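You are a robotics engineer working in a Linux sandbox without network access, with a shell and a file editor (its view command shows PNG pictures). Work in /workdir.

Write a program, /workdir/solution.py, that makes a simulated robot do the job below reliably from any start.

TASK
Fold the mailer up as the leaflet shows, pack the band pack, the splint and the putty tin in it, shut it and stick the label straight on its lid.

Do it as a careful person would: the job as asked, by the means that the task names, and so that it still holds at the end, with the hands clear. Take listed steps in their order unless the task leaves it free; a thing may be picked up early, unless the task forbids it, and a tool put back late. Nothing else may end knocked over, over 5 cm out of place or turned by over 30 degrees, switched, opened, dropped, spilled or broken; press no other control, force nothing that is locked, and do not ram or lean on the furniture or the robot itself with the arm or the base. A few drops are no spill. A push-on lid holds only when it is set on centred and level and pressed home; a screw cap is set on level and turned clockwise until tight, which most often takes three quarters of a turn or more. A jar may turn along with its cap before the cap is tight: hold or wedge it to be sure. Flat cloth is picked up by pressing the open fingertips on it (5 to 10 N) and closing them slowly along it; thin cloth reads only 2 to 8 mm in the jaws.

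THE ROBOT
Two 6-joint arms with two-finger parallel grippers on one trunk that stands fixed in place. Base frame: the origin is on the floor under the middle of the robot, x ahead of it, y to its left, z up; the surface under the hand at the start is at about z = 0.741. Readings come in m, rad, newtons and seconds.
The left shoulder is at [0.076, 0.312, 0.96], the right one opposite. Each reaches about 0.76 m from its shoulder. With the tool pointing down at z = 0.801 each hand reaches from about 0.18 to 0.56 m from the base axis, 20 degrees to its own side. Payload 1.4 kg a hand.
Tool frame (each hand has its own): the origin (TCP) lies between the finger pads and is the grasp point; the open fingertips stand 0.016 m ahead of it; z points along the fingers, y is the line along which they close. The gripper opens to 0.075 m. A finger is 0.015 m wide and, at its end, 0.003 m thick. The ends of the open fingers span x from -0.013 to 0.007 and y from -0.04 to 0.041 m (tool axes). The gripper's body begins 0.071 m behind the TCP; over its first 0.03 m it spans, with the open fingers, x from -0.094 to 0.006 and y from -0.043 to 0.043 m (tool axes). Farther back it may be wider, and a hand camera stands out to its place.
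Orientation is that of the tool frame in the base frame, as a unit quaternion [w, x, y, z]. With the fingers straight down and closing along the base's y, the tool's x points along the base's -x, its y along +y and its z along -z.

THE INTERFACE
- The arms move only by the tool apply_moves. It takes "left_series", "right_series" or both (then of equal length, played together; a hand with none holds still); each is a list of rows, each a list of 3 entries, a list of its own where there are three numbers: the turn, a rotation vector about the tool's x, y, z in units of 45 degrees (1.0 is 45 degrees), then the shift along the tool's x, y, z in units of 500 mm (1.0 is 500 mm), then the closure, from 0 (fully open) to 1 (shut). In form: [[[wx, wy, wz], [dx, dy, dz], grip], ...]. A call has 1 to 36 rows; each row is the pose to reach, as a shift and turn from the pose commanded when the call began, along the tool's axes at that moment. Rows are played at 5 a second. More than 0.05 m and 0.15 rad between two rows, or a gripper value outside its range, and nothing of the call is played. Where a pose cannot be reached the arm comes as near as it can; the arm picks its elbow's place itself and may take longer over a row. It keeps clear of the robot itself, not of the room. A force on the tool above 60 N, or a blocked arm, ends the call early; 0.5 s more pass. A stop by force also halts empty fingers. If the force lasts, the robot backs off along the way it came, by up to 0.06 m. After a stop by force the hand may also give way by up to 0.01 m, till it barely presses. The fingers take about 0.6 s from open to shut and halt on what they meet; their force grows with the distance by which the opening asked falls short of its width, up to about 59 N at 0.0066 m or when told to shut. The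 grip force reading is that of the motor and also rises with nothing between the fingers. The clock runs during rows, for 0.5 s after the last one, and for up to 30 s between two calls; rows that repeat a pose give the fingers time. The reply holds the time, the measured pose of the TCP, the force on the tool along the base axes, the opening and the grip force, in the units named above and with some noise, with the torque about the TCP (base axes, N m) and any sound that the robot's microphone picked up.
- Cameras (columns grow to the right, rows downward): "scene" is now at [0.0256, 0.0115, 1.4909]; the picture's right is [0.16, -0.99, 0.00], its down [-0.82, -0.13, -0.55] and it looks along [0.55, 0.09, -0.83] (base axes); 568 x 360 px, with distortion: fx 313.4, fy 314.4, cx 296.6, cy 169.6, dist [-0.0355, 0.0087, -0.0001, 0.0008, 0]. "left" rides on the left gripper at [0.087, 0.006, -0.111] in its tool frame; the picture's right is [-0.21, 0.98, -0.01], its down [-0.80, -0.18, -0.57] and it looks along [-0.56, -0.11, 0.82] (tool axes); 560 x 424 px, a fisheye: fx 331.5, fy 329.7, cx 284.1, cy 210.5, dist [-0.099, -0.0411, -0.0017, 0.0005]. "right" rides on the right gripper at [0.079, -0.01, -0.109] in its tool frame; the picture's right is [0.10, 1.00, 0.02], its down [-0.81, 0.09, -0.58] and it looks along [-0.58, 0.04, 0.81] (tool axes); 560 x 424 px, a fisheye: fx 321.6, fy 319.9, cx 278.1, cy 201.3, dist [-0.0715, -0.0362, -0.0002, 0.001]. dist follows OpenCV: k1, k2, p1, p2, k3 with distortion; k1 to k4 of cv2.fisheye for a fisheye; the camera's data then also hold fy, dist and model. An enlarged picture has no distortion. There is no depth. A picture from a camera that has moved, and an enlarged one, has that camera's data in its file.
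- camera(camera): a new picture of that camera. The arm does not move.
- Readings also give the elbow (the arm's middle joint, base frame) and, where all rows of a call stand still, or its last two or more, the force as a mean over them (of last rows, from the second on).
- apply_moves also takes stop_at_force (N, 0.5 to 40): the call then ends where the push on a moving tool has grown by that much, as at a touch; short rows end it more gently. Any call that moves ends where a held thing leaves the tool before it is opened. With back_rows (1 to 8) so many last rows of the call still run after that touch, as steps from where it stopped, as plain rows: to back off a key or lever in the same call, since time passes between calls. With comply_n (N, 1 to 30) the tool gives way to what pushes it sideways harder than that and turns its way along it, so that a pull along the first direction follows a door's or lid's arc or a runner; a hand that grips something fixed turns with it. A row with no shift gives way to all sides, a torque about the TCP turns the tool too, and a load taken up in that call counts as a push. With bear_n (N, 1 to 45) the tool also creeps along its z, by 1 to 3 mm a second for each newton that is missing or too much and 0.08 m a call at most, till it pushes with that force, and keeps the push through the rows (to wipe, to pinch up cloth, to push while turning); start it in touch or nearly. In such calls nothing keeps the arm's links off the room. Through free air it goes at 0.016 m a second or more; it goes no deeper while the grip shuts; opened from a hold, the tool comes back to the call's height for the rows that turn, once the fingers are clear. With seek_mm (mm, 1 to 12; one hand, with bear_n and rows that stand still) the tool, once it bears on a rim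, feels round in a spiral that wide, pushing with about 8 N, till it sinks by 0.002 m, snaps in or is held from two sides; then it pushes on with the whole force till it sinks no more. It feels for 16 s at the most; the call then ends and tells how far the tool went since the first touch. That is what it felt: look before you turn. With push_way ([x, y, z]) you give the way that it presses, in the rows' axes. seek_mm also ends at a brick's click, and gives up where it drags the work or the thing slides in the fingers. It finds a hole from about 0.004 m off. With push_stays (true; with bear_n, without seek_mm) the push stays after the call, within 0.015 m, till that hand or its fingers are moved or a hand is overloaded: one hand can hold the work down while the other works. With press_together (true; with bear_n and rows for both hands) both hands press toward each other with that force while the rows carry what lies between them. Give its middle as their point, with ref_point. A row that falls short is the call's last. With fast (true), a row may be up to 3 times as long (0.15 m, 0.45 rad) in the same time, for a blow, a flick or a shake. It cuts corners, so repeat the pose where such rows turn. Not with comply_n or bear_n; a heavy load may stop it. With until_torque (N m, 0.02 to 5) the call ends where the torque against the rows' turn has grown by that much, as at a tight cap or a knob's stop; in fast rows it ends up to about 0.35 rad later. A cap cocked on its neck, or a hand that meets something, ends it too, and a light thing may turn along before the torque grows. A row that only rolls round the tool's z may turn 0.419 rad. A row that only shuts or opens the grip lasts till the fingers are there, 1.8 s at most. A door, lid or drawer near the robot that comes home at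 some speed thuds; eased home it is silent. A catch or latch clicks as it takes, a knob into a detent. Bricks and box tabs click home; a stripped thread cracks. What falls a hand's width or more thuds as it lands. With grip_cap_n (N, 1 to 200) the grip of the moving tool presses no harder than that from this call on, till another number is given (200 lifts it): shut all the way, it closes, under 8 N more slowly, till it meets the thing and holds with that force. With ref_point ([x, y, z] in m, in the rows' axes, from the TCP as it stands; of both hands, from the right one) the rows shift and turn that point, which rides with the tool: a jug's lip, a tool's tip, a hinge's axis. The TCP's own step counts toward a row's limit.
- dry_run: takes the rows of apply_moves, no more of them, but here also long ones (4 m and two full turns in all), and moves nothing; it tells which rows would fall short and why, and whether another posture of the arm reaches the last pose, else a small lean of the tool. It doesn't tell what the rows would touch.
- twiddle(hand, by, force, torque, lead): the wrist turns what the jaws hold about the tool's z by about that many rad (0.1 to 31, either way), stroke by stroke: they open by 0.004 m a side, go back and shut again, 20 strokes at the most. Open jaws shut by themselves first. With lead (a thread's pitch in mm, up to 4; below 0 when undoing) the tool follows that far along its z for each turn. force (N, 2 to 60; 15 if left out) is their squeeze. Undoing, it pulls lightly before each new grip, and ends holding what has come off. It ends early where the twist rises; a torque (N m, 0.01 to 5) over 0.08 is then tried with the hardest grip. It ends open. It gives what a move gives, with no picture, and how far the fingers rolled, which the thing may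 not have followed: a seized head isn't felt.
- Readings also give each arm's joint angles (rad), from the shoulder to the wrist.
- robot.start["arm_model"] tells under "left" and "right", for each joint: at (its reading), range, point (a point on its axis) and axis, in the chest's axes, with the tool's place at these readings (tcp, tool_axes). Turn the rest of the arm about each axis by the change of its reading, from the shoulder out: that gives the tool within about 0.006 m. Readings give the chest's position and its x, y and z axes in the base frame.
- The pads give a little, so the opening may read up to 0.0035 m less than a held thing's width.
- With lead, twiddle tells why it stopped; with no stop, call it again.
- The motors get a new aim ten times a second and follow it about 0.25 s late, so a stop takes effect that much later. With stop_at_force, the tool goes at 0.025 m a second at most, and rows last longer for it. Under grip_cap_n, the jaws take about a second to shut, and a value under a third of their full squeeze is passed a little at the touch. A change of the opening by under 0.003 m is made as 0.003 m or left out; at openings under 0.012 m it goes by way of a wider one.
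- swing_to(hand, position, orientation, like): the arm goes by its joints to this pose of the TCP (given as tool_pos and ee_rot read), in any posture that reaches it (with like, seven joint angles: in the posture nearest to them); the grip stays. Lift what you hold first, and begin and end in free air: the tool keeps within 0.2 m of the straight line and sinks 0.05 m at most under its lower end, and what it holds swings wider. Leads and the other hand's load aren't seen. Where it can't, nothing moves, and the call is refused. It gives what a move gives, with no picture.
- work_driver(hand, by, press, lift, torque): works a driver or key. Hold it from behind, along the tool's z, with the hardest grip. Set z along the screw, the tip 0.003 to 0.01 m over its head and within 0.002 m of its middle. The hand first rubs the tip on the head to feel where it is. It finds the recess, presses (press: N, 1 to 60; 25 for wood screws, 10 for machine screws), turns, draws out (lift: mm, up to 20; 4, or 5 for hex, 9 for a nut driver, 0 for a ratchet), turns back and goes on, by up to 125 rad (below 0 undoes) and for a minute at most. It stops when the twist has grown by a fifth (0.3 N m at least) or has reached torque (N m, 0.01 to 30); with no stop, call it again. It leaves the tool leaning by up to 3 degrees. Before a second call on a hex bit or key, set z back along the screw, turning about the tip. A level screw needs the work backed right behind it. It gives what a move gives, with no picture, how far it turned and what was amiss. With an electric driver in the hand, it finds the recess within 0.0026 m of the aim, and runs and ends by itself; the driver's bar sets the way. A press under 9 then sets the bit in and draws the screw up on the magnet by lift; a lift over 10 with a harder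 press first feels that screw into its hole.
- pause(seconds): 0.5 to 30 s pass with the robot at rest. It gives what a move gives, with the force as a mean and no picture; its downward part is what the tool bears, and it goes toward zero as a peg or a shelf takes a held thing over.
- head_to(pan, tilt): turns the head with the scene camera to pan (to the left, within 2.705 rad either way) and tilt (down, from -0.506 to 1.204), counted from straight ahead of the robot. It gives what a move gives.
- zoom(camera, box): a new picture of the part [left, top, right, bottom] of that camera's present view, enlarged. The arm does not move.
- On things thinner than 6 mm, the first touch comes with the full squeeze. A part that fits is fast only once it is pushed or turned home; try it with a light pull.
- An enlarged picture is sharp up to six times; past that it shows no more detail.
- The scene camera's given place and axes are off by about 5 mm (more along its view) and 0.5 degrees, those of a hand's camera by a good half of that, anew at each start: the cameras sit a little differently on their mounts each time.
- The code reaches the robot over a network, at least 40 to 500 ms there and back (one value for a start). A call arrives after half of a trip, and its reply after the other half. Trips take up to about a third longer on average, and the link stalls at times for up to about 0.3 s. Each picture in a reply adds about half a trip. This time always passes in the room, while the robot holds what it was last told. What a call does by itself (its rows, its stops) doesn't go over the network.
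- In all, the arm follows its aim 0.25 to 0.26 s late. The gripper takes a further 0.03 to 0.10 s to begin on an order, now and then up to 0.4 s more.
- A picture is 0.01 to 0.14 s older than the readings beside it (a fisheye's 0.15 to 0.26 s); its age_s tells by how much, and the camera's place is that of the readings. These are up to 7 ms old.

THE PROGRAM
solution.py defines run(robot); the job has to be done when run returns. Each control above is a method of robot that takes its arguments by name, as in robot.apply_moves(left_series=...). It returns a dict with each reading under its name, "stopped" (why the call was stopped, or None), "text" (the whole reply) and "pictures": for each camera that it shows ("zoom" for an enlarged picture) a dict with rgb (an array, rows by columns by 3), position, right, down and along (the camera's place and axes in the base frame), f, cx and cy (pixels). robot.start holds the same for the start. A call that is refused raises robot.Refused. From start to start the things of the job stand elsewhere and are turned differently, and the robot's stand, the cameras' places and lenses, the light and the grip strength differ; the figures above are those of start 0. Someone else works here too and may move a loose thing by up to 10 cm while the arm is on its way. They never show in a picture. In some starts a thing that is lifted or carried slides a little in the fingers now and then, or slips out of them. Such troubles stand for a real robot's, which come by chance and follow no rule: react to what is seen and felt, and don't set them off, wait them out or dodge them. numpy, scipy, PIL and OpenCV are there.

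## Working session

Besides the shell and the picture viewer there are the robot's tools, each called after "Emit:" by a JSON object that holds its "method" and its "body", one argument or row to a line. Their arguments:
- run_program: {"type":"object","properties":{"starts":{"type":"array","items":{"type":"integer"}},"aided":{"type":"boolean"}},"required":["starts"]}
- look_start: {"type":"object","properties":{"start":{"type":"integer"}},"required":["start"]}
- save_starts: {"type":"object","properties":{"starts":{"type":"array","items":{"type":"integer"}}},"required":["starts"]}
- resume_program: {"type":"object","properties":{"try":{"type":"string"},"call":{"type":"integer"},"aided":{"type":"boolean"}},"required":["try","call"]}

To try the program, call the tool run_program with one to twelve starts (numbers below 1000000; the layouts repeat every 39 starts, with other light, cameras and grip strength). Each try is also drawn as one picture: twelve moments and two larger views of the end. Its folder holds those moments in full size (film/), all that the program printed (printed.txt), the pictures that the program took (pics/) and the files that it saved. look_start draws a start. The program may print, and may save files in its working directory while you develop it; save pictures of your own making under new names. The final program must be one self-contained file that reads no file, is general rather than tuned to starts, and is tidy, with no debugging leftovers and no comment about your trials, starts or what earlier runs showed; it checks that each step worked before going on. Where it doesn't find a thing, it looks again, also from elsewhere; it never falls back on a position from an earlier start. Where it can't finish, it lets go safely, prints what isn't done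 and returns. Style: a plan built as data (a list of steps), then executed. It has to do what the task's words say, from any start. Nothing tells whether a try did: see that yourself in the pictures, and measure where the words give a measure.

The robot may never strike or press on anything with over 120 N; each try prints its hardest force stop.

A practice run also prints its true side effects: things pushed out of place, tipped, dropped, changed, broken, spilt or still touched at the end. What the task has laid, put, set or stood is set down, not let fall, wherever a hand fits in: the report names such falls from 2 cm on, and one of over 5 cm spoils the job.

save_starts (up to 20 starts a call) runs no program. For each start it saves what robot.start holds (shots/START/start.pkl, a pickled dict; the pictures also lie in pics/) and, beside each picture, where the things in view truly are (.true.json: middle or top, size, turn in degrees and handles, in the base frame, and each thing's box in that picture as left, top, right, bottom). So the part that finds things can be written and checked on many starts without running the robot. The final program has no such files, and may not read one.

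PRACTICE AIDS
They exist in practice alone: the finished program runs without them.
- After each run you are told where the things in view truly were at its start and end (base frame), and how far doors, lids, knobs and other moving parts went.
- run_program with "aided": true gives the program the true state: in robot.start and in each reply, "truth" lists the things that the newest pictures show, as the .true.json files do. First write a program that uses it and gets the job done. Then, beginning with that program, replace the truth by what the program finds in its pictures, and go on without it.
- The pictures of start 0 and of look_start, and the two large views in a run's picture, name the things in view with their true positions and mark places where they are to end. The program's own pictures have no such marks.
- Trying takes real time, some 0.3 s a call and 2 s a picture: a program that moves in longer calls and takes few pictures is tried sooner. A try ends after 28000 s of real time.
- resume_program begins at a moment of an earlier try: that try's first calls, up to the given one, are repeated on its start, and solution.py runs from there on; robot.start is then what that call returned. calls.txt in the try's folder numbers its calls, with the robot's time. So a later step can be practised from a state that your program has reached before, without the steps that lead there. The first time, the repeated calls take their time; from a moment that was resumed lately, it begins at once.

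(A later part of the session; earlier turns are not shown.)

```bash
cd /workdir && python3 - <<'E'
import sys;sys.path.insert(0,'tools')
from ed import *
sub('src/core.py','return math.atan2(T[1, 0], T[0, 0])','return np.arctan2(T[..., 1, 0], T[..., 0, 0])')
sub('src/look.py','''FEEDER_FOOT, FEEDER)
''','''FEEDER_FOOT, FEEDER)
    bench.things["glue"] = box_points(bench.label @ pose(None, (0, -0.04, -0.03)), np.array([0.15, 0.05, 0.045]))
''')
sub('src/label.py','("feeder", "lid")','("feeder", "glue", "lid")')
f='src/sight.py'
sub(f,'(-16, 120)), ("back ear", (-16, 120))','(-45, 120)), ("back ear", (-30, 120))',
'''        return weights @ (np.exp(-(away / blur) ** 2) - 0.4) + 0.2 * np.sum(self.gain, where=mask > 0)''',
'''        surprise = np.interp(np.abs(x - self.expected)[3:], (0, 15, 25, 60), (0, 1, 1, 6)).sum()
        return weights @ (np.exp(-(away / blur) ** 2) - 0.4) + 0.2 * np.sum(self.gain, where=mask > 0) - surprise''',
''' - np.interp(np.abs(y - x).sum(), (0, 15, 25, 60), (0, 1.5, 1.5, 6)))''',')',
'''        x, doubtful = max((self.refine''','''        self.expected = self.state(mailer, guesses[-1])
        x, doubtful = max((self.refine''','''        teal = tealness(view.rgb)
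        parts''','''        self.expected = None  # the likeliest state
        teal = tealness(view.rgb)
        parts''')
sub('src/fold.py','''90 + side_of(handle) * np.arange(60, 121, 10)
''','''90 + side_of(handle) * np.arange(30, 151, 10)
''','''    return astride(handle, *spot, angles, bends, ways, closure=closure_for(44 * taking), speed=0.05)
''','''    stop = astride(handle, *spot, angles, bends, ways, closure=closure_for(44 * taking), speed=0.05)
    return replace(stop, costs=stop.costs + np.resize(np.maximum(0, np.abs(ways - ways.mean()) - 35) / 10, len(stop.costs)))
''')
sub('src/slide.py','poses[3::7]','poses[2::5]')
sub('src/plan.py','''crease(*side_panels(hand)[:3]), 8, 6, TRAY)''','''partial(edge_height, hand=hand), 12, 8, TRAY)''',
'''def crease(*names):
    return lambda bench: sum(bench.angles[name] for name in names)
''','''def crease(name):
    return lambda bench: bench.angles[name]


def edge_height(bench, hand):
    """About how far (mm) the edge of a side wall stands off the table."""
    return (130 * bench.angles[f"{hand} outer"] + 40 * rolled(bench.angles, hand)) * DEG
''','''crease(f"{hand} outer"), 30, 25''','''crease(f"{hand} outer"), 36, 25''')
E
sh b.sh; sh p.sh <<'E'
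from bads import *
for run,call,n in (('143_start205',274,'left front ear'),('143_start218',272,'left front ear'),('143_start213',224,0),('143_start197',429,0),('143_start197',442,0)):
    f,b=bad(run,call);M,A,c=f.track(b['mailer'],b['guesses'],b['turns']);T=b['truth']
    print(run,'%.2f'%c,{SHORT[k]:(round(A[k]),round(t)) for k,t in T.items() if abs(A[k]-t)>5})
for run,step,k in (('143_start222','crease the front',1),('143_start208','crease the front',0),('143_start208','lift the front',0)):
    b=rsnap(run,step,k);st=[s for s in PLAN if step in s.what][0];b.things={k:v for k,v in b.things.items() if k not in ITEMS}
    for _ in range(5):
        t=time.time();goal=best_place(b,st.stand,st.action,1.2)
        if goal is b.mailer: break
        fr=way_to(b,goal);t=time.time()-t
        try: s=plan_dragging(b,fr)
        except Trouble as e: print(e);break
        n=len(s.stops);print(run,'%.0fs'%t,s.hand,n,len(fr),pstr(fr[0]),'>',pstr(fr[n//2]),'>',pstr(fr[n-1]),'z',(inverse(b.mailer)@s.poses[0])[:3,2]*9,from_fixtures(b)[cells_swept(b,fr)].min(1)*1e3);b.mailer=fr[n-1]
E
```

```text
143_start205 0.95 {'Rt': (1, 6)}
143_start218 0.95 {'Ri': (11, 5), 'Rt': (1, 6)}
143_start213 0.95 {}
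143_start197 0.95 {'Li': (28, 17), 'Rt': (3, 14), 'Ro': (36, 24), 'Lt': (2, 14)}
143_start197 0.94 {'Li': (29, 17), 'Rt': (4, 14), 'Lt': (2, 14)}Traceback (most recent call last):
  File "/workdir/tmp/t.py", line 13, in <module>
    fr=way_to(b,goal);t=time.time()-t
  File "/workdir/solution.py", line 2326, in way_to
    trailing = frames @ about(PANELS[handle_of(bench)][3].mean(0), lag[..., None] * EZ)
                        ~~~~~^^^^^^^^^^^^^^^^^^^^^^^^^^^^^^^^^^^^^^^^^^^^^^^^^^^^^^^^^^
  File "/workdir/solution.py", line 85, in about
    R = rot(vector)
  File "/workdir/solution.py", line 40, in rot
    return cv2.Rodrigues(vector)[0] if vector.ndim == 1 else Rotation.from_rotvec(vector).as_matrix()
                                                             ~~~~~~~~~~~~~~~~~~~~^^^^^^^^
  File "scipy/spatial/transform/_rotation.pyx", line 1280, in scipy.spatial.transform._rotation.Rotation.from_rotvec
ValueError: Expected `rot_vec` to have shape (3,) or (N, 3), got (1216, 23, 3)
```

```bash
cd /workdir && grep -n "trailing = " src/slide.py && grep -n "^def level" -A5 src/core.py
```

```text
111:    trailing = frames @ about(PANELS[handle_of(bench)][3].mean(0), lag[..., None] * EZ)
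54:def level(x, y, z, yaw):
55-    T = pose(None, np.stack(np.broadcast_arrays(x, y, z), -1))
56-    T[..., 0, 0], T[..., 0, 1], T[..., 1, 0], T[..., 1, 1] = np.cos(yaw), -np.sin(yaw), np.sin(yaw), np.cos(yaw)
57-    return T
58-
59-
```

```bash
cd /workdir && python3 - <<'E'
import sys;sys.path.insert(0,'tools')
from ed import *
sub('src/slide.py','''    trailing = frames @ about(PANELS[handle_of(bench)][3].mean(0), lag[..., None] * EZ)
''','''    pivot = PANELS[handle_of(bench)][3].mean(0)
    trailing = frames @ level(*pivot, lag) @ pose(None, -pivot)
''')
E
sh b.sh; sed -i '/^for run,call,n/,+2d' tmp/t.py; python3 tmp/t.py
```

```text
Traceback (most recent call last):
  File "/workdir/tmp/t.py", line 10, in <module>
    fr=way_to(b,goal);t=time.time()-t
  File "/workdir/solution.py", line 2327, in way_to
    trailing = frames @ level(*pivot, lag) @ pose(None, -pivot)
                        ~~~~~^^^^^^^^^^^^^
  File "/workdir/solution.py", line 56, in level
    T[..., 0, 0], T[..., 0, 1], T[..., 1, 0], T[..., 1, 1] = np.cos(yaw), -np.sin(yaw), np.sin(yaw), np.cos(yaw)
    ~^^^^^^^^^^^
ValueError: could not broadcast input array from shape (1216,23) into shape ()
```

```bash
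cd /workdir && python3 - <<'E'
import sys;sys.path.insert(0,'tools')
from ed import *
sub('src/core.py','np.stack(np.broadcast_arrays(x, y, z), -1)','np.stack(np.broadcast_arrays(x, y, z, yaw)[:3], -1)')
E
sh b.sh; python3 tmp/t.py
```

```text
Traceback (most recent call last):
  File "/workdir/tmp/t.py", line 10, in <module>
    fr=way_to(b,goal);t=time.time()-t
  File "/workdir/solution.py", line 2332, in way_to
    costs += sum(0.1 * (distances(bench.things[name])[swept].min((1, 2)) < 0.012) for name in loose_items(bench))
             ~~~^^^^^^^^^^^^^^^^^^^^^^^^^^^^^^^^^^^^^^^^^^^^^^^^^^^^^^^^^^^^^^^^^^^^^^^^^^^^^^^^^^^^^^^^^^^^^^^^^
  File "/workdir/solution.py", line 2332, in <genexpr>
    costs += sum(0.1 * (distances(bench.things[name])[swept].min((1, 2)) < 0.012) for name in loose_items(bench))
                                  ~~~~~~~~~~~~^^^^^^
KeyError: 'band pack'
```

```bash
cd /workdir && sed -i 's/;b.things={k:v for k,v in b.things.items() if k not in ITEMS}/;b.things={k:v+(k in ITEMS)*3*EY for k,v in b.things.items()}/' tmp/t.py; python3 tmp/t.py
```

```text
no hand can draw the mailer by its left back ear @plan_dragging
143_start208 2s right 6 24 [454 61 753] 35 > [399 89 753] 48 > [412 112 753] 74 z [5 4 -6] [18 38 58 43 69 58 43 46 57 67 90 75 66 47 47 53 49 48 62 84 52 39 31 31]
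143_start208 2s right 4 17 [412 112 753] 74 > [406 145 753] 99 > [400 161 753] 111 z [6 2 -6] [58 50 53 72 85 97 86 77 61 60 57 54 34 26 42 41 31]
143_start208 2s right 6 14 [400 161 753] 111 > [379 201 753] 151 > [357 215 753] 177 z [4 -7 -4] [72 86 87 73 51 38 54 48 52 34 30 50 38 31]
no hand can draw the mailer by its left back ear @plan_dragging
143_start208 1s left 5 5 [502 95 753] -52 > [439 97 753] -71 > [382 100 753] -90 z [6 4 -6] [0 0 0 4 31]
```

```bash
cd /workdir && cat tools/top.py | sed -n '1,40p' | cut -c1-200 | grep -n "^def"; sh p.sh <<'E'
b=rsnap('143_start222','crease the front',1);S.log=print
for M in (b.mailer,level(.357,.215,b.mailer[2,3],177*DEG)):
  if M is not b.mailer: b=rsnap('143_start208','crease the front',0);b.things={k:v+(k in ITEMS)*3*EY for k,v in b.things.items()}
  b.mailer=M;print(apply(M,np.array([-134,88,0])*MM)*1e3)
  for h in HANDS: why(b,h,by_handle(h,'left back ear',b.angles,True))
import matplotlib;matplotlib.use('Agg');import matplotlib.pyplot as P
fig,ax=P.subplots(1,2,figsize=(12,5))
for a,run in zip(ax,('143_start222','143_start208')):
  b=rsnap(run,'crease the front',0)
  for n,c in b.things.items(): a.plot(-c[:,1],c[:,0],'.',ms=2)
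  o=apply(b.mailer,outline_of(b));a.plot(-o[:,1],o[:,0],'k.',ms=2);a.axis('equal');a.plot([-.6,.6],[b.edge[0]+b.edge[1]*.6,b.edge[0]-b.edge[1]*.6]);a.grid()
P.tight_layout();P.savefig('/workdir/tmp/m.png',dpi=80)
E
```

```text
5:def bench(st):
7:def draw(b,frames=(),txt=''):
16:def sheet(ims,c=3):
26:def snap(run,call):
[269 82 755]
why: reach 27 of 78
  why z [5 6 -5] x [-4 7 4] table/trunk -17 other -17 {'feeder': -17, 'splint': -17, 'putty tin': -17, 'leaflet': -17, 'band pack': -17}
why: reach 28 of 78
  why z [6 3 -6] x [2 -8 -2] table/trunk -9 other -9 {'feeder': -9, 'splint': -9, 'putty tin': -9, 'leaflet': -9, 'band pack': -9}
[486 120 755]
why: reach 0 of 78
why: reach 0 of 78Traceback (most recent call last):
  File "/workdir/tmp/t.py", line 9, in <module>
    import matplotlib;matplotlib.use('Agg');import matplotlib.pyplot as P
    ^^^^^^^^^^^^^^^^^
ModuleNotFoundError: No module named 'matplotlib'
```

View /workdir/tmp/m.png

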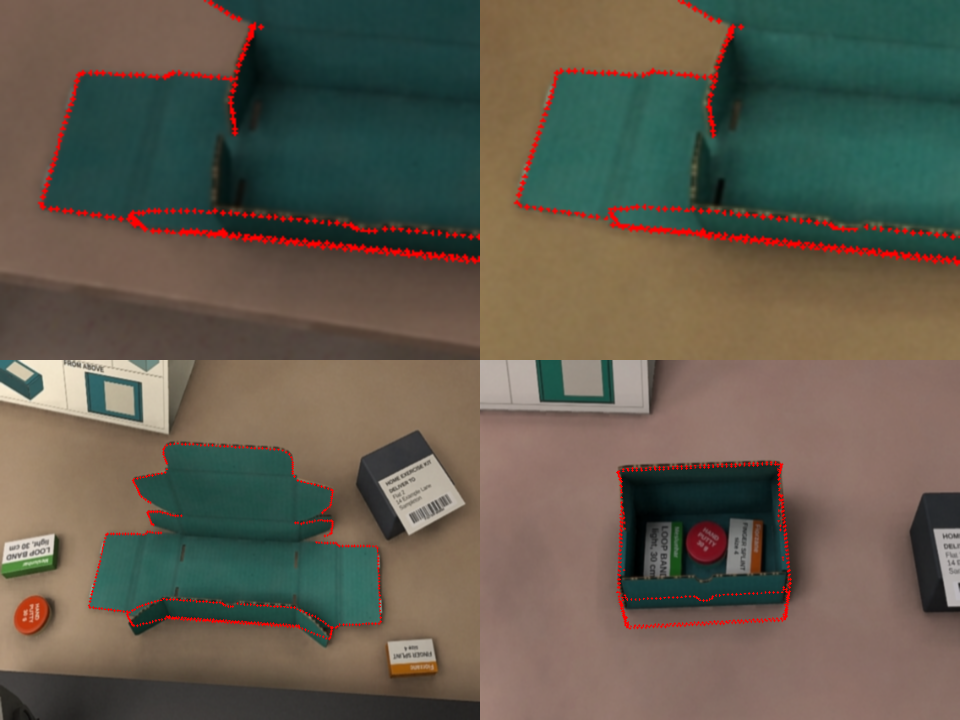

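```bash
cd /workdir && python3 - <<'E'
import sys;sys.path.insert(0,'tools')
from ed import *
cut('src/fold.py','def by_handle(','def tipping(','''def by_handle(hand, handle, angles, opening=0, along=20):
    """A stop that pinches a raised ear, or the standing front wall so far from its middle (mm), or is about to.

    Fingers that are open wide can come at an ear more steeply than it stands.
    """
    if handle == "front":
        spot, ways = (SIDE[hand] * along, -98), 90 + SIDE[hand] * np.arange(-10, 61, 10)
        bends = np.minimum((88, 82), angles[handle] + 14)
    else:
        spot, ways = (side_of(handle) * 134, 88), 90 + side_of(handle) * np.arange(50, 131, 10)
        bends = np.clip((57, 69) if opening > 44 else (45, 57, 69), 42, max(42, angles[handle] + opening / 2 - 8) if opening else 90)
    return astride(handle, *spot, angles, bends, ways, closure=closure_for(opening), speed=0.05)


''')
sub('src/fold.py','"lying": lying}, not angle, 40)','"lying": lying}, 0 if angle else 44, 40)')
cut('src/slide.py','def plan_dragging(','def drag(','''def within_reach(bench, frames):
    """Whether a hand could take the mailer's handle at these poses, with its wrist clear of the trunk."""
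    found = np.zeros(frames.shape[:-2], bool)
    for hand in HANDS:
        for grasp in by_handle(hand, handle_of(bench), bench.angles, 68).poses[1:18:3]:
            T = frames @ grasp
            found |= (solve_arm(hand, T)[1] > 0.1) & (apply(T, (-0.045, 0, -0.2))[..., 0] > 0.21)
    return found


def plan_dragging(bench, frames):
    """A stroke that takes the mailer by its handle along a way, as far as one hand can go with it."""
    handle, counts = handle_of(bench), {min(len(frames), most) for most in (12, 9, 7, 5, 4, 3, 2)}
    good_ends = np.append(within_reach(bench, frames[:-1]), True)
    for count, opening in product(sorted(counts, key=lambda count: (good_ends[count - 1], count), reverse=True), (44, 68)):
        for hand in nearer_hands(frames[count // 2] @ pose(None, PANELS[handle][3].mean(0))):
            way = carried_along(bench, by_handle(hand, handle, bench.angles), frames[1:count])
            with contextlib.suppress(Trouble):
                return bench.plan(hand, pinching([by_handle(hand, handle, bench.angles, opening), *way]))
    raise Trouble(f"no hand can draw the mailer by its {handle}")


''')
s=open('src/slide.py').read();i=s.rindex('def within_reach(');j=s.index('def cells_swept(');open('src/slide.py','w').write(s[:i]+s[j:])
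sub('src/work.py','self.clamp(stroke.hand, stroke.poses[0], 0)','self.clamp(stroke.hand, stroke.poses[0], 0, stroke.stops[0].closure)',
'def clamp(self, hand, T, press):','def clamp(self, hand, T, press, closure=closure_for(44)):','T @ DRAWN_BACK, closure_for(44))','T @ DRAWN_BACK, closure)')
sub('src/fold.py','''    ear = handle_of(bench)
    way, back''','''    ear = max(BACK_EARS, key=bench.angles.get)
    way, back''')
E
sh b.sh; cat > tools/ways.py <<'E'
from fsn import *
def ways(b,step,tag):
    st=[s for s in PLAN if step in s.what][0];b.things={k:v+(k in ITEMS)*3*EY for k,v in b.things.items()}
    for _ in range(7):
        t=time.time();goal=best_place(b,st.stand,st.action,1.2)
        if goal is b.mailer: break
        fr=way_to(b,goal)
        try: s=plan_dragging(b,fr)
        except Trouble as e: print(e);break
        n=len(s.stops);print(tag,'%.0fs'%(time.time()-t),s.hand,n,len(fr),'o%.0f'%(75-75*s.stops[0].closure),pstr(fr[0]),'>',pstr(fr[n-1]),from_fixtures(b)[cells_swept(b,fr[:n])].min(1)*1e3);b.mailer=fr[n-1]
E
sh p.sh <<'E'
from ways import *
for run,step,k in (('143_start222','crease the front',1),('143_start208','crease the front',0),('143_start208','lift the front',0)): ways(rsnap(run,step,k),step,run[-3:])
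E
```

```text
222 2s right 7 11 o68 [418 21 755] 11 > [337 43 755] -65 [47 70 56 39 26 41 51]
222 1s left 5 5 o44 [337 43 755] -65 > [370 25 755] -90 [51 54 49 38 28]
208 2s right 7 24 o44 [454 61 753] 35 > [414 125 753] 87 [18 38 58 43 69 58 43]
208 2s right 5 16 o44 [414 125 753] 87 > [362 172 753] 139 [43 48 65 78 102]
208 2s right 2 14 o44 [362 172 753] 139 > [354 176 753] 152 [102 101]
208 2s right 3 12 o44 [354 176 753] 152 > [320 184 753] 176 [101 94 76]
208 2s left 9 9 o68 [320 184 753] 176 > [382 100 753] -90 [76 53 52 46 34 29 42 38 31]
208 1s left 5 5 o44 [502 95 753] -52 > [382 100 753] -90 [0 0 0 4 31]
```

```bash
cd /workdir && python3 - <<'E'
import sys;sys.path.insert(0,'tools')
from ed import *
sub('src/slide.py','''    gaps = np.minimum(*(far[cells_swept(bench, poses)].min(2)[:, 1:] for poses in (frames, trailing)))
    costs = np.sum(steps * (1 + (np.maximum(0, 0.03 - gaps) / 0.008) ** 2), 1) + 0.01 * (legs > 0).sum(1)
''','''    crowding = np.interp(from_fixtures(bench), (0.008, 0.016, 0.035), (8, 1, 0))
    crowded = crowding[swept].sum(2) + 0.5 * crowding[cells_swept(bench, trailing)].sum(2)
    costs = np.sum(steps * (1 + crowded[:, 1:]), 1) + 0.01 * (legs > 0).sum(1)
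''','counts, far = (6, 10, 6), from_fixtures(bench)','counts = 6, 10, 6','costs += 2 * (1 - within','costs += 4 * (1 - within')
E
sh b.sh; python3 tmp/t.py; cat f.sh fs.sh; cat > exp/c1.py <<'E'
def go(b):
    VERB[0]=1;HOLDS.append(1)
    @wrapped(Bench,'bear_down')
    def _(old,b,h,T,p):
        state(b,'before',h);old(b,h,T,p);state(b,'after',h)
        if p: hand_shot(b,h,'pin')
    @wrapped(Rig,'wait')
    def _(old,r,s=.5):
        old(r,s)
        if s>2: state(b,'waited','right');hand_shot(b,'right','pin')
    crease_wall(b,0,'front',((50, -98), (75, -98), (25, -98)));b.step_back();find_mailer(b)
E
sh r.sh 143_start195 173 c1
```

```text
222 2s right 5 11 o68 [418 21 755] 11 > [370 33 755] -39 [47 69 58 39 26]
222 1s left 7 7 o68 [370 33 755] -39 > [370 25 755] -90 [26 38 43 62 61 43 28]
208 2s right 7 24 o44 [454 61 753] 35 > [414 125 753] 87 [18 38 58 43 69 58 43]
208 1s right 5 16 o44 [414 125 753] 87 > [362 172 753] 139 [43 48 65 78 102]
208 2s right 2 14 o44 [362 172 753] 139 > [354 176 753] 152 [102 101]
208 2s right 3 12 o44 [354 176 753] 152 > [320 184 753] 176 [101 94 76]
208 1s left 10 10 o68 [320 184 753] 176 > [382 100 753] -90 [76 58 57 52 46 38 35 48 39 31]
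208 1s left 12 15 o44 [502 95 753] -52 > [277 97 753] -90 [0 0 4 0 9 21 38 54 66 105 101 85]
208 1s left 4 4 o44 [277 97 753] -90 > [382 100 753] -90 [85 64 43 31]
# kinematic stand-in on some layouts, two at a time; logs in tmp/f<start>/log.txt
cd /workdir; cp solution.py tmp/solution_f.py; export S=solution_f; echo "$@" | tr ' ' '\n' | OMP_NUM_THREADS=1 OPENBLAS_NUM_THREADS=1 xargs -P2 -I{} sh -c 'D=/workdir/tmp/f{} timeout 500 python3 tools/fake.py {} > tmp/f{}.out 2>&1'
# summary of stand-in logs
for n in "$@"; do f=/workdir/tmp/f$n/log.txt; echo "$n: s$(grep -c SLIDE $f) d$(grep -c DRAG $f) c$(grep -c CARRY $f) $(grep END $f | cut -d' ' -f2,7) $(awk '/^STEP/{s=$4"-"$6$7} /not at/{c[s]++} END{for(k in c) printf "%s:%d ",k,c[k]}' $f) $(grep -E 'PRINT|CRASH' $f | grep -v 'Not done' | cut -c7-130 | sed 's/Could not //; s/ of its stroke//' | uniq | head -2 | tr '\n' '|')"; done
```

Emit:
{"method": "resume_program", "body": {
  "try": "143_start195",
  "call": 173,
  "aided": true
}}

```text
start 195: the program ran to its end; ended at 326 s after 24 calls; force stops 2, the hardest at 60 N; side effects: kit box front is still touched; kit box left back ear is still touched; picture: runs/144_start195/film.png
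truly, at the start (base frame, m): mailer middle [0.407, -0.006, 0.742], turned -87.0 degrees; band pack middle [0.591, 0.289, 0.75], turned 86.0 degrees; mailer inside top [0.411, -0.006, 0.744], turned -87.0 degrees; splint middle [0.506, 0.372, 0.75], turned -136.0 degrees; putty tin middle [0.495, -0.28, 0.751], turned 84.0 degrees; label middle [0.784, -0.195, 0.816], turned -46.0 degrees; mailer right front ear middle [0.322, -0.139, 0.742], turned to -0.0 degrees (shut 90.0, open 0.0); mailer front wall middle [0.314, -0.011, 0.742], turned to 0.0 degrees (shut 90.0, open 0.0); mailer right outer wall middle [0.414, -0.141, 0.742], turned to 0.0 degrees (shut 90.0, open 0.0); mailer right wall top middle [0.416, -0.176, 0.742], turned to 0.0 degrees (shut 90.0, open 0.0); mailer right inner wall middle [0.418, -0.21, 0.742], turned to 0.0 degrees (shut 90.0, open 0.0); mailer right back ear middle [0.505, -0.129, 0.742], turned to 0.0 degrees (shut 90.0, open 0.0); mailer back wall middle [0.5, -0.002, 0.742], turned to -0.0 degrees (shut 90.0, open 0.0); mailer left front ear middle [0.309, 0.116, 0.742], turned to -0.0 degrees (shut 90.0, open 0.0); mailer left outer wall middle [0.4, 0.128, 0.742], turned to 0.0 degrees (shut 90.0, open 0.0); mailer left wall top middle [0.398, 0.163, 0.742], turned to 0.0 degrees (shut 90.0, open 0.0)
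truly, at the end (base frame, m): mailer middle [0.425, 0.014, 0.784], turned -87.0 degrees; band pack middle [0.35, 0.501, 0.75], turned 180.0 degrees; mailer inside top [0.428, 0.014, 0.787], turned -87.0 degrees; splint middle [0.506, 0.372, 0.75], turned -136.0 degrees; putty tin middle [0.495, -0.28, 0.751], turned 84.0 degrees; label middle [0.784, -0.195, 0.816], turned -46.0 degrees; mailer left back ear middle [0.486, 0.136, 0.846], turned to 44.9 degrees (shut 90.0, open 0.0); mailer front wall middle [0.339, 0.01, 0.749], turned to 13.7 degrees (shut 90.0, open 0.0); mailer right front ear middle [0.347, -0.118, 0.749], turned to 1.3 degrees (shut 90.0, open 0.0); mailer left outer wall middle [0.417, 0.149, 0.785], turned to -0.2 degrees (shut 90.0, open 0.0); mailer left wall top middle [0.415, 0.183, 0.785], turned to 0.1 degrees (shut 90.0, open 0.0); mailer left lid wing middle [0.573, 0.137, 0.885], turned to 0.0 degrees (shut 90.0, open 0.0); mailer left inner wall middle [0.413, 0.218, 0.785], turned to 0.1 degrees (shut 90.0, open 0.0); mailer right outer wall middle [0.432, -0.121, 0.782], turned to -0.4 degrees (shut 90.0, open 0.0); mailer back wall middle [0.505, 0.018, 0.83], turned to 9.8 degrees (shut 90.0, open 0.0); mailer right wall top middle [0.434, -0.156, 0.781], turned to -0.0 degrees (shut 90.0, open 0.0)
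truly, parts that move: mailer right front ear turns from 90 (shut) to 0 (open) degrees: -0 at the start, -0 to 1.3 on the way, 1.3 at the end; mailer front wall turns from 90 (shut) to 0 (open) degrees: 0 at the start, 0 to 18.1 on the way, 13.7 at the end; mailer right outer wall turns from 90 (shut) to 0 (open) degrees: 0 at the start, -0.7 to 0.9 on the way, -0.4 at the end; mailer right wall top turns from 90 (shut) to 0 (open) degrees: 0 at the start, -0.4 to 0 on the way, -0 at the end; mailer right inner wall turns from 90 (shut) to 0 (open) degrees: 0 at the start, -0.1 to 0 on the way, -0.1 at the end; mailer right back ear turns from 90 (shut) to 0 (open) degrees: 0 at the start, -0.1 to 0.1 on the way, -0.1 at the end; mailer back wall turns from 90 (shut) to 0 (open) degrees: -0 at the start, -4.2 to 11.4 on the way, 9.8 at the end; mailer left front ear turns from 90 (shut) to 0 (open) degrees: -0 at the start, -0 to -0 on the way, -0 at the end
```

```bash
cd /workdir; cut -c1-190 runs/144_start195/log.txt | sed -E 's/ z\[[-0-9 ]+\]//g' | head -16; python3 - <<'E'
import pickle,cv2,numpy as np
E=pickle.load(open('runs/144_start195/eye.pkl','rb'))
cv2.imwrite('tmp/m.png',np.hstack([cv2.imdecode(e['pic']['rgb'],1)[...,::-1] for e in E]))
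E
```

```text
   [306s] before: r tip[51 -101 21] F[2 -2 1] o0  
   [308s] after: r tip[52 -101 2] F[-0 -0 16] o0  
   [317s] before: l tip[-122 88 26] F[0 0 1] o2  Lbe=44
   [319s] after: l tip[-123 88 26] F[1 -0 2] o2  Lbe=44
   [320s] 1/4 lag[-2 -0 2]: l tip[-122 82 49] F[1 3 -1] o2 r tip[52 -101 2] F[-0 1 18] o0  F=8 Lbe=45
   [321s] 2/4 lag[-0 -1 4]: l tip[-124 72 71] F[2 4 -3] o2 r tip[53 -100 2] F[-0 1 18] o0  F=16 Lbe=45
   [323s] 3/4 lag[1 -2 3]: l tip[-125 58 94] F[-0 3 -2] o2 r tip[52 -101 3] F[1 -1 19] o0  F=18 Lbe=44
   >> [324s] stopped in row 5 (right hand): the force on the tool passed its limit at 60 N (the readings are from after the stop); the commanded pose is now the measured one  crease_wall
Trouble a hand was stopped in its stroke @go>crease_wall
```

View /workdir/tmp/m.png

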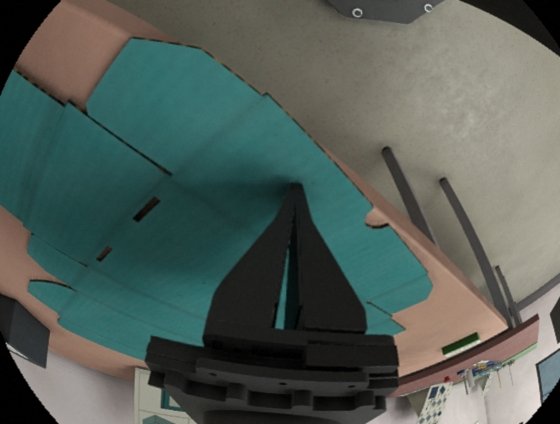

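```bash
cd /workdir && sed -i 's/(50, -98), (75, -98), (25, -98)/(50, -86), (75, -86), (25, -86)/' exp/c1.py src/plan.py && sed -i 's/bench.hold(\[(-SIDE\[hand\] \* x, y) for x, y in spots\], stroke)/bench.hold([(-SIDE[hand] * x, y) for x, y in spots], stroke, press=20)/' src/fold.py && sh r.sh 143_start195 173 c1
```

```text
(no output)
```

Emit:
{"method": "resume_program", "body": {
  "try": "143_start195",
  "call": 173,
  "aided": true
}}

```text
start 195: the program ran to its end; ended at 348 s after 34 calls; force stops 0; side effects: none; picture: runs/145_start195/film.png
truly, at the start (base frame, m): mailer middle [0.407, -0.006, 0.742], turned -87.0 degrees; band pack middle [0.591, 0.289, 0.75], turned 86.0 degrees; mailer inside top [0.411, -0.006, 0.744], turned -87.0 degrees; splint middle [0.506, 0.372, 0.75], turned -136.0 degrees; putty tin middle [0.495, -0.28, 0.751], turned 84.0 degrees; label middle [0.784, -0.195, 0.816], turned -46.0 degrees; mailer right front ear middle [0.322, -0.139, 0.742], turned to -0.0 degrees (shut 90.0, open 0.0); mailer front wall middle [0.314, -0.011, 0.742], turned to 0.0 degrees (shut 90.0, open 0.0); mailer right outer wall middle [0.414, -0.141, 0.742], turned to 0.0 degrees (shut 90.0, open 0.0); mailer right wall top middle [0.416, -0.176, 0.742], turned to 0.0 degrees (shut 90.0, open 0.0); mailer right inner wall middle [0.418, -0.21, 0.742], turned to 0.0 degrees (shut 90.0, open 0.0); mailer right back ear middle [0.505, -0.129, 0.742], turned to 0.0 degrees (shut 90.0, open 0.0); mailer back wall middle [0.5, -0.002, 0.742], turned to -0.0 degrees (shut 90.0, open 0.0); mailer left front ear middle [0.309, 0.116, 0.742], turned to -0.0 degrees (shut 90.0, open 0.0); mailer left outer wall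 middle [0.4, 0.128, 0.742], turned to 0.0 degrees (shut 90.0, open 0.0); mailer left wall top middle [0.398, 0.163, 0.742], turned to 0.0 degrees (shut 90.0, open 0.0)
truly, at the end (base frame, m): mailer middle [0.433, 0.007, 0.743], turned -90.0 degrees; band pack middle [0.35, 0.501, 0.75], turned 180.0 degrees; mailer inside top [0.437, 0.007, 0.744], turned -90.0 degrees; splint middle [0.506, 0.372, 0.75], turned -136.0 degrees; putty tin middle [0.495, -0.28, 0.751], turned 84.0 degrees; label middle [0.784, -0.195, 0.816], turned -46.0 degrees; mailer left inner wall middle [0.433, 0.212, 0.744], turned to 0.0 degrees (shut 90.0, open 0.0); mailer right inner wall middle [0.433, -0.197, 0.744], turned to -0.1 degrees (shut 90.0, open 0.0); mailer left wall top middle [0.433, 0.177, 0.743], turned to 0.1 degrees (shut 90.0, open 0.0); mailer left front ear middle [0.342, 0.135, 0.747], turned to 0.0 degrees (shut 90.0, open 0.0); mailer right wall top middle [0.433, -0.162, 0.743], turned to 0.0 degrees (shut 90.0, open 0.0); mailer right front ear middle [0.342, -0.12, 0.748], turned to 1.3 degrees (shut 90.0, open 0.0); mailer left outer wall middle [0.433, 0.142, 0.743], turned to 0.7 degrees (shut 90.0, open 0.0); mailer right outer wall middle [0.433, -0.128, 0.743], turned to 0.7 degrees (shut 90.0, open 0.0)
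truly, parts that move: mailer right front ear turns from 90 (shut) to 0 (open) degrees: -0 at the start, -0 to 1.3 on the way, 1.3 at the end; mailer front wall turns from 90 (shut) to 0 (open) degrees: 0 at the start, 0 to 41.6 on the way, 9.1 at the end; mailer right outer wall turns from 90 (shut) to 0 (open) degrees: 0 at the start, 0 to 2.1 on the way, 0.7 at the end; mailer right wall top turns from 90 (shut) to 0 (open) degrees: 0 at the start, 0 to 0 on the way, 0 at the end; mailer right inner wall turns from 90 (shut) to 0 (open) degrees: 0 at the start, -0.1 to 0 on the way, -0.1 at the end; mailer right back ear turns from 90 (shut) to 0 (open) degrees: 0 at the start, -0.1 to 0 on the way, -0.1 at the end; mailer back wall turns from 90 (shut) to 0 (open) degrees: -0 at the start, -1 to 2.7 on the way, -0.7 at the end; mailer left front ear turns from 90 (shut) to 0 (open) degrees: -0 at the start, -0 to -0 on the way, 0 at the end
```

```bash
cd /workdir && cut -c1-190 runs/145_start195/log.txt | sed -E 's/ z\[[-0-9 ]+\]//g' | sed -n '2p;5,11p;$p'
```

```text
   [309s] after: r tip[52 -88 1] F[-1 0 19] o0  
   [320s] 1/4 lag[-1 -2 2]: l tip[-123 84 49] F[1 3 -1] o2 r tip[52 -89 2] F[-1 0 21] o0  F=8 Lbe=45
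   [321s] 2/4 lag[-0 -3 2]: l tip[-124 73 73] F[1 6 -5] o2 r tip[52 -89 2] F[-0 -1 21] o0  F=17 Lbe=45
   [322s] 3/4 lag[2 -2 3]: l tip[-126 58 94] F[1 4 -2] o2 r tip[52 -89 2] F[-0 1 21] o0  F=26 Lbe=45
   [324s] 4/4 lag[2 -3 2]: l tip[-126 28 124] F[1 4 -2] o2 r tip[52 -89 2] F[-0 -0 21] o0  F=42 Lbe=45
   [329s] waited: r tip[52 -89 2] F[1 -1 20] o0  F=42 Lbe=45
   [331s] 1/5 lag[3 -3 4]: l tip[-127 46 107] F[-1 -2 -1] o2 r tip[52 -89 2] F[-0 -1 18] o0  F=33 Lbe=45
   [333s] 2/5 lag[2 -1 4]: l tip[-126 60 89] F[-0 -2 0] o2 r tip[52 -89 2] F[-1 0 17] o0  F=24 Lbe=45
  SEEN [348s] [439 4 745] -90 err[6 -3] -0.1 c[96] 0s | F=9 Lbe=36
```

```bash
cd /workdir && sh b.sh && time sh f.sh 20 13 27 7 36 5; sh fs.sh 20 13 27 7 36 5
```

```text
20: s0 d3 c1 [709s 121 crease-frontwall:4 lock-rightside:210  lock the right side: there is no place for the mailer where the hands have room @bring_to>best_place.|
13: s0 d7 c4 [1158s 82 lift-lid(0):2 lock-rightside:84  lock the right side: there is no place for the mailer where the hands have room @bring_to>best_place.|Done.|
27: s0 d5 c5 [1159s 75 lock-rightside:78  lock the right side: there is no place for the mailer where the hands have room @bring_to>best_place.|Done.|
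7: s0 d4 c3 [1089s 117 lock-rightside:174  lock the right side: there is no place for the mailer where the hands have room @bring_to>best_place.|Done.|
36: s0 d5 c4 [1119s 72 lift-lid(0):4 lock-rightside:76  lock the right side: there is no place for the mailer where the hands have room @bring_to>best_place.|Done.|
5: s0 d8 c5 [1212s 136 lift-lid(0):2 stand-backwall:15 lock-rightside:133  stand the back wall up: the left hand has no free way @begin>travel>route.|lock the right side: there is no place for the mailer where the hands have room @bring_to>best_place.|
real	6m11.693s
user	9m7.816s
sys	0m56.424s
```

```bash
cd /workdir && awk '/^STEP/{p=($0~"lock the right")} p&&/not at/' tmp/f27/log.txt | sed -E 's/.*\] -?[0-9]+ //' | sort | uniq -c | sort -rn | head -3; sh p.sh <<'E'
from fmap import *
b=fsnap(27,'lock the right');print({SHORT[k]:round(v) for k,v in b.angles.items() if k in SHORT})
hand='right'
way_in = side_seating(hand, (89, 21, 20, 31, -1, 4), (95, 22, 18, 19, 1, 1), (100, 23, 18, 0, 2, 1))
way_out = side_seating(hand, (100, 23, 19, 9, 0, 0), (95, 23, 19, 18, 1, 0), (82, 20, 30, 44, 0, 0), (78, 12, 100, 70, 0, 0))
st=b.plan(hand, side_rolling(hand, 16, b.angles) + way_in + way_out)
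old=S.plan_stroke
def ps(frame,stops,rooms):
    r=rooms[0];T=frame@stops[0].poses;ok=solve_arm('left',T)[1]>.04
    print(r.clearance(T,1,True)[ok]*1e3);print(r.clearance(T@DRAWN_BACK,closure_for(44),True)[ok]*1e3);print(r.from_robot(T,1)[ok]*1e3);print(r.from_robot(pushing('left',T,-18*EZ),1)[ok]*1e3);print(np.flatnonzero(ok));return old(frame,stops,rooms)
S.plan_stroke=ps
try: clamp_front(b,st)
except Exception as e: print(e)
E
```

```text
     78 left hand has no room at stop 0 of its stroke hold
{'F': 95, 'B': 92, 'lid': 2, 'tuck': 0, 'Lfe': 90, 'Lbe': 90, 'Lo': 90, 'Lt': 80, 'Li': 99, 'Lw': 0, 'Rfe': 75, 'Rbe': 75, 'Ro': 46, 'Rt': 25, 'Ri': 11, 'Rw': 0}
[-86 -60 -50 -39 -25 -68 -52 -39 -25 -15 -9 -12 -62 -38 -25 -19 -17 -12 -7 -8]
[-76 -53 -39 -19 -8 -65 -38 -25 -4 3 19 6 -47 -27 -8 -1 18 5 19 12]
[-86 -60 -50 -39 -25 -68 -52 -39 -25 -8 -7 20 -62 -38 -25 -8 11 -12 12 40]
[-84 -69 -50 -26 -4 -72 -56 -32 -8 13 10 28 -68 -38 -13 10 30 8 27 45]
[ 0  1  2  3  4 10 11 12 13 14 18 19 20 21 22 23 24 27 28 29]
the left hand has no room at stop 0 of its stroke @clamp_front>holding_pose>ps>plan_stroke
```

```bash
cd /workdir && sed -i 's/np.arange(0, 41, 10)) for x in (0, 20, 40)\]/np.arange(0, 51, 10))\n              for x in (0, 20, 40, 55, 68)]/' src/fold.py; sh b.sh; python3 tmp/t.py | cut -c1-200; sh p.sh <<'E'
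from fmap import *
for b in (fsnap(27,'lock the right'),rsnap('143_start231','lock the right')):
  HP.clear();print(fmap(b,act(lock_side,hand='right')));print(*HP[9:12])
E
```

```text
{'F': 95, 'B': 92, 'lid': 2, 'tuck': 0, 'Lfe': 90, 'Lbe': 90, 'Lo': 90, 'Lt': 80, 'Li': 99, 'Lw': 0, 'Rfe': 75, 'Rbe': 75, 'Ro': 46, 'Rt': 25, 'Ri': 11, 'Rw': 0}
[-86 -60 -50 -39 -25 -12 -68 -52 -39 -25 -15 -9 -9 -12 -12 -62 -38 -25 -19 -17 6 -12 -7 -8 -10 -46 -27 -19 -20 -9 -0 -17 -5 -7 -7 -7 -33 -17 -20 -20 1 -2 -7 -2 -3 -3 -3]
[-76 -53 -39 -19 -8 9 -65 -38 -25 -4 3 21 19 6 -2 -47 -27 -8 -1 18 17 5 19 12 9 -32 -16 -1 6 20 16 -16 19 22 16 15 -21 -5 -1 16 20 20 -5 26 23 20 21]
[-86 -60 -50 -39 -25 -9 -68 -52 -39 -25 -8 10 -7 20 34 -62 -38 -25 -8 11 29 -12 12 40 51 -46 -27 -12 6 25 43 -17 1 26 54 64 -33 -16 0 19 37 56 -7 13 39 67 76]
[-84 -69 -50 -26 -4 14 -72 -56 -32 -8 13 31 10 28 44 -68 -38 -13 10 30 48 8 27 45 62 -57 -24 1 23 43 61 -1 21 40 59 76 -44 -11 13 35 55 72 10 32 52 70 88]
[ 0  1  2  3  4  5 12 13 14 15 16 17 21 22 23 24 25 26 27 28 29 32 33 34 35 36 37 38 39 40 41 43 44 45 46 47 48 49 50 51 52 53 55 56 57 58 59]
3HH 33H 33H | 222 222 222 | 222 222 222 
[-40 -59]z[7 -0 -6]x[-6 -1 -7] [-68 -59]z[6 -1 -7]x[-7 -0 -6] [-40 -59]z[7 -0 -6]x[-6 -1 -7]
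333 333 333 | 333 333 333 | 333 333 333 
[-20 -63]z[7 0 -6]x[-6 0 -7] [-20 -63]z[7 0 -6]x[-6 0 -7] [-20 -63]z[7 0 -6]x[-6 0 -7]
```

```bash
cd /workdir && sh b.sh && (nohup sh f.sh 20 23 38 18 31 0 10 12 22 25 34 2 26 35 5 7 > /dev/null 2>&1 &)
```

```text
(no output)
```

Emit:
{"method": "run_program", "body": {
  "starts": [234,236,239,241,244,247,252,254,257,261,265,270],
  "aided": true
}}

```text
start 234: the program ran to its end; ended at 1344 s after 548 calls; force stops 0; side effects: none; picture: runs/146_start234/film.png
truly, at the start (base frame, m): mailer middle [0.407, -0.006, 0.742], turned -87.0 degrees; band pack middle [0.591, 0.289, 0.75], turned 86.0 degrees; mailer inside top [0.411, -0.006, 0.744], turned -87.0 degrees; splint middle [0.506, 0.372, 0.75], turned -136.0 degrees; putty tin middle [0.495, -0.28, 0.751], turned 84.0 degrees; label middle [0.784, -0.195, 0.816], turned -46.0 degrees; mailer left front ear middle [0.309, 0.116, 0.742], turned to -0.0 degrees (shut 90.0, open 0.0); mailer left outer wall middle [0.4, 0.128, 0.742], turned to 0.0 degrees (shut 90.0, open 0.0); mailer left wall top middle [0.398, 0.163, 0.742], turned to 0.0 degrees (shut 90.0, open 0.0); mailer left inner wall middle [0.396, 0.197, 0.742], turned to 0.0 degrees (shut 90.0, open 0.0); mailer front wall middle [0.314, -0.011, 0.742], turned to 0.0 degrees (shut 90.0, open 0.0); mailer left back ear middle [0.492, 0.126, 0.742], turned to 0.0 degrees (shut 90.0, open 0.0); mailer back wall middle [0.5, -0.002, 0.742], turned to -0.0 degrees (shut 90.0, open 0.0); mailer right front ear middle [0.322, -0.139, 0.742], turned to -0.0 degrees (shut 90.0, open 0.0); mailer left lid wing middle [0.586, 0.119, 0.742], turned to 0.0 degrees (shut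 90.0, open 0.0); mailer right outer wall middle [0.414, -0.141, 0.742], turned to 0.0 degrees (shut 90.0, open 0.0)
truly, at the end (base frame, m): mailer middle [0.532, -0.171, 0.742], turned -121.0 degrees; band pack middle [0.493, -0.217, 0.753], turned 140.0 degrees; mailer inside top [0.536, -0.173, 0.744], turned -121.0 degrees; splint middle [0.574, -0.11, 0.753], turned 149.0 degrees; putty tin middle [0.537, -0.164, 0.754], turned 51.0 degrees; label middle [0.784, -0.195, 0.816], turned -46.0 degrees; mailer right lid wing middle [0.484, -0.249, 0.827], turned to 91.6 degrees (shut 90.0, open 0.0); mailer right wall top middle [0.481, -0.257, 0.806], turned to 80.1 degrees (shut 90.0, open 0.0); mailer right front ear middle [0.451, -0.239, 0.773], turned to 89.6 degrees (shut 90.0, open 0.0); mailer right outer wall middle [0.479, -0.259, 0.774], turned to 89.6 degrees (shut 90.0, open 0.0); mailer right inner wall middle [0.482, -0.253, 0.775], turned to 99.2 degrees (shut 90.0, open 0.0); mailer tuck flap middle [0.482, -0.141, 0.884], turned to 39.1 degrees (shut 90.0, open 0.0); mailer lid middle [0.545, -0.179, 0.844], turned to 48.2 degrees (shut 90.0, open 0.0); mailer front wall middle [0.479, -0.139, 0.774], turned to 89.5 degrees (shut 90.0, open 0.0)
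truly, parts that move: mailer left front ear turns from 90 (shut) to 0 (open) degrees: -0 at the start, -27.3 to 147.3 on the way, 89.6 at the end; mailer left outer wall turns from 90 (shut) to 0 (open) degrees: 0 at the start, 0 to 90.9 on the way, 89.7 at the end; mailer left wall top turns from 90 (shut) to 0 (open) degrees: 0 at the start, 0 to 79.7 on the way, 79.3 at the end; mailer left inner wall turns from 90 (shut) to 0 (open) degrees: 0 at the start, 0 to 111.3 on the way, 99.9 at the end; mailer front wall turns from 90 (shut) to 0 (open) degrees: 0 at the start, 0 to 147.7 on the way, 89.5 at the end; mailer left back ear turns from 90 (shut) to 0 (open) degrees: 0 at the start, -25.3 to 139.7 on the way, 89.6 at the end; mailer back wall turns from 90 (shut) to 0 (open) degrees: -0 at the start, -0.5 to 149.9 on the way, 91.2 at the end; mailer right front ear turns from 90 (shut) to 0 (open) degrees: -0 at the start, -27.3 to 146.6 on the way, 89.6 at the end

start 236: the program ran to its end; ended at 1441 s after 686 calls; force stops 0; side effects: kit band broken; picture: runs/146_start236/film.png
truly, at the start (base frame, m): mailer middle [0.359, -0.017, 0.75], turned -85.0 degrees; band pack middle [0.51, -0.392, 0.757], turned 120.0 degrees; mailer inside top [0.363, -0.016, 0.751], turned -85.0 degrees; splint middle [0.675, 0.162, 0.758], turned -128.0 degrees; putty tin middle [0.606, 0.229, 0.757], turned 114.0 degrees; label middle [0.626, -0.321, 0.823], turned -93.0 degrees; mailer left inner wall middle [0.343, 0.187, 0.75], turned to 0.0 degrees (shut 90.0, open 0.0); mailer left wall top middle [0.346, 0.153, 0.75], turned to 0.0 degrees (shut 90.0, open 0.0); mailer right inner wall middle [0.375, -0.22, 0.75], turned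 to 0.0 degrees (shut 90.0, open 0.0); mailer left outer wall middle [0.348, 0.118, 0.75], turned to 0.0 degrees (shut 90.0, open 0.0); mailer left front ear middle [0.258, 0.103, 0.75], turned to -0.0 degrees (shut 90.0, open 0.0); mailer right wall top middle [0.373, -0.186, 0.75], turned to 0.0 degrees (shut 90.0, open 0.0); mailer left back ear middle [0.44, 0.117, 0.75], turned to 0.0 degrees (shut 90.0, open 0.0); mailer right front ear middle [0.278, -0.151, 0.75], turned to -0.0 degrees (shut 90.0, open 0.0); mailer right outer wall middle [0.37, -0.151, 0.75], turned to 0.0 degrees (shut 90.0, open 0.0)
truly, at the end (base frame, m): mailer middle [0.546, -0.208, 0.75], turned -118.0 degrees; band pack middle [0.577, -0.144, 0.76], turned 150.0 degrees; mailer inside top [0.55, -0.21, 0.751], turned -118.0 degrees; splint middle [0.51, -0.265, 0.761], turned 152.0 degrees; putty tin middle [0.543, -0.204, 0.76], turned 94.0 degrees; label middle [0.626, -0.321, 0.823], turned -93.0 degrees; mailer right lid wing middle [0.503, -0.289, 0.836], turned to 91.4 degrees (shut 90.0, open 0.0); mailer right wall top middle [0.499, -0.296, 0.813], turned to 80.4 degrees (shut 90.0, open 0.0); mailer right outer wall middle [0.497, -0.299, 0.781], turned to 89.6 degrees (shut 90.0, open 0.0); mailer right inner wall middle [0.5, -0.293, 0.783], turned to 98.9 degrees (shut 90.0, open 0.0); mailer right back ear middle [0.528, -0.312, 0.78], turned to 89.6 degrees (shut 90.0, open 0.0); mailer tuck flap middle [0.497, -0.182, 0.896], turned to 35.8 degrees (shut 90.0, open 0.0); mailer lid middle [0.561, -0.216, 0.853], turned to 47.2 degrees (shut 90.0, open 0.0); mailer front wall middle [0.493, -0.179, 0.781], turned to 90.6 degrees (shut 90.0, open 0.0); mailer back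 wall middle [0.6, -0.237, 0.781], turned to 90.5 degrees (shut 90.0, open 0.0)
truly, parts that move: mailer left inner wall turns from 90 (shut) to 0 (open) degrees: 0 at the start, 0 to 111.2 on the way, 99.4 at the end; mailer left wall top turns from 90 (shut) to 0 (open) degrees: 0 at the start, -0.1 to 80.4 on the way, 79.9 at the end; mailer right inner wall turns from 90 (shut) to 0 (open) degrees: 0 at the start, 0 to 110.4 on the way, 98.9 at the end; mailer left outer wall turns from 90 (shut) to 0 (open) degrees: 0 at the start, -2.2 to 90.7 on the way, 89.7 at the end; mailer left front ear turns from 90 (shut) to 0 (open) degrees: -0 at the start, -20.8 to 147.4 on the way, 89.6 at the end; mailer right wall top turns from 90 (shut) to 0 (open) degrees: 0 at the start, 0 to 80.4 on the way, 80.4 at the end; mailer left back ear turns from 90 (shut) to 0 (open) degrees: 0 at the start, -11.5 to 141.9 on the way, 89.6 at the end; mailer right front ear turns from 90 (shut) to 0 (open) degrees: -0 at the start, -20.8 to 147.6 on the way, 89.6 at the end

start 239: the program ran to its end; ended at 1461 s after 609 calls; force stops 0; side effects: none; picture: runs/146_start239/film.png
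truly, at the start (base frame, m): mailer middle [0.335, 0.062, 0.746], turned -84.0 degrees; band pack middle [0.52, 0.307, 0.754], turned 88.0 degrees; mailer inside top [0.339, 0.062, 0.748], turned -84.0 degrees; splint middle [0.279, 0.351, 0.754], turned -38.0 degrees; putty tin middle [0.341, -0.392, 0.754], turned -83.0 degrees; label middle [0.514, -0.235, 0.82], turned -58.0 degrees; mailer left outer wall middle [0.321, 0.196, 0.746], turned to 0.0 degrees (shut 90.0, open 0.0); mailer left wall top middle [0.318, 0.231, 0.746], turned to 0.0 degrees (shut 90.0, open 0.0); mailer right wall top middle [0.351, -0.107, 0.746], turned to 0.0 degrees (shut 90.0, open 0.0); mailer right outer wall middle [0.348, -0.073, 0.746], turned to 0.0 degrees (shut 90.0, open 0.0); mailer right inner wall middle [0.355, -0.142, 0.746], turned to 0.0 degrees (shut 90.0, open 0.0); mailer right front ear middle [0.256, -0.074, 0.746], turned to -0.0 degrees (shut 90.0, open 0.0); mailer left inner wall middle [0.315, 0.265, 0.746], turned to 0.0 degrees (shut 90.0, open 0.0); mailer left back ear middle [0.413, 0.197, 0.746], turned to 0.0 degrees (shut 90.0, open 0.0); mailer left front ear middle [0.231, 0.179, 0.746], turned to -0.0 degrees (shut 90.0, open 0.0); mailer right back ear middle [0.438, -0.056, 0.746], turned to 0.0 degrees (shut 90.0, open 0.0)
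truly, at the end (base frame, m): mailer middle [0.232, 0.01, 0.746], turned -86.0 degrees; band pack middle [0.238, -0.061, 0.757], turned -176.0 degrees; mailer inside top [0.236, 0.01, 0.748], turned -86.0 degrees; splint middle [0.233, 0.082, 0.757], turned 4.0 degrees; putty tin middle [0.243, 0.015, 0.757], turned -76.0 degrees; label middle [0.514, -0.235, 0.82], turned -58.0 degrees; mailer left lid wing middle [0.25, 0.111, 0.864], turned to 69.8 degrees (shut 90.0, open 0.0); mailer left wall top middle [0.225, 0.11, 0.809], turned to 93.8 degrees (shut 90.0, open 0.0); mailer right lid wing middle [0.263, -0.08, 0.864], turned to 91.8 degrees (shut 90.0, open 0.0); mailer left outer wall middle [0.225, 0.113, 0.778], turned to 89.6 degrees (shut 90.0, open 0.0); mailer right wall top middle [0.239, -0.09, 0.81], turned to 80.5 degrees (shut 90.0, open 0.0); mailer left inner wall middle [0.225, 0.106, 0.778], turned to 85.6 degrees (shut 90.0, open 0.0); mailer left front ear middle [0.191, 0.107, 0.777], turned to 89.5 degrees (shut 90.0, open 0.0); mailer right outer wall middle [0.24, -0.094, 0.778], turned to 89.6 degrees (shut 90.0, open 0.0); label feeder middle [0.545, -0.215, 0.782], turned -58.0 degrees; mailer right back ear middle [0.273, -0.088, 0.776], turned to 89.6 degrees (shut 90.0, open 0.0)
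truly, parts that move: mailer left outer wall turns from 90 (shut) to 0 (open) degrees: 0 at the start, 0 to 92 on the way, 89.6 at the end; mailer left wall top turns from 90 (shut) to 0 (open) degrees: 0 at the start, -0.1 to 95.7 on the way, 93.8 at the end; mailer right wall top turns from 90 (shut) to 0 (open) degrees: 0 at the start, 0 to 80.5 on the way, 80.5 at the end; mailer right outer wall turns from 90 (shut) to 0 (open) degrees: 0 at the start, -2.2 to 91.9 on the way, 89.6 at the end; mailer right inner wall turns from 90 (shut) to 0 (open) degrees: 0 at the start, 0 to 109.2 on the way, 98.7 at the end; mailer right front ear turns from 90 (shut) to 0 (open) degrees: -0 at the start, -18.1 to 145.7 on the way, 89.5 at the end; mailer left inner wall turns from 90 (shut) to 0 (open) degrees: 0 at the start, 0 to 109 on the way, 85.6 at the end; mailer left back ear turns from 90 (shut) to 0 (open) degrees: 0 at the start, -24.3 to 143.8 on the way, 89.6 at the end

start 241: the program ran to its end; ended at 1021 s after 539 calls; force stops 0; side effects: none; picture: runs/146_start241/film.png
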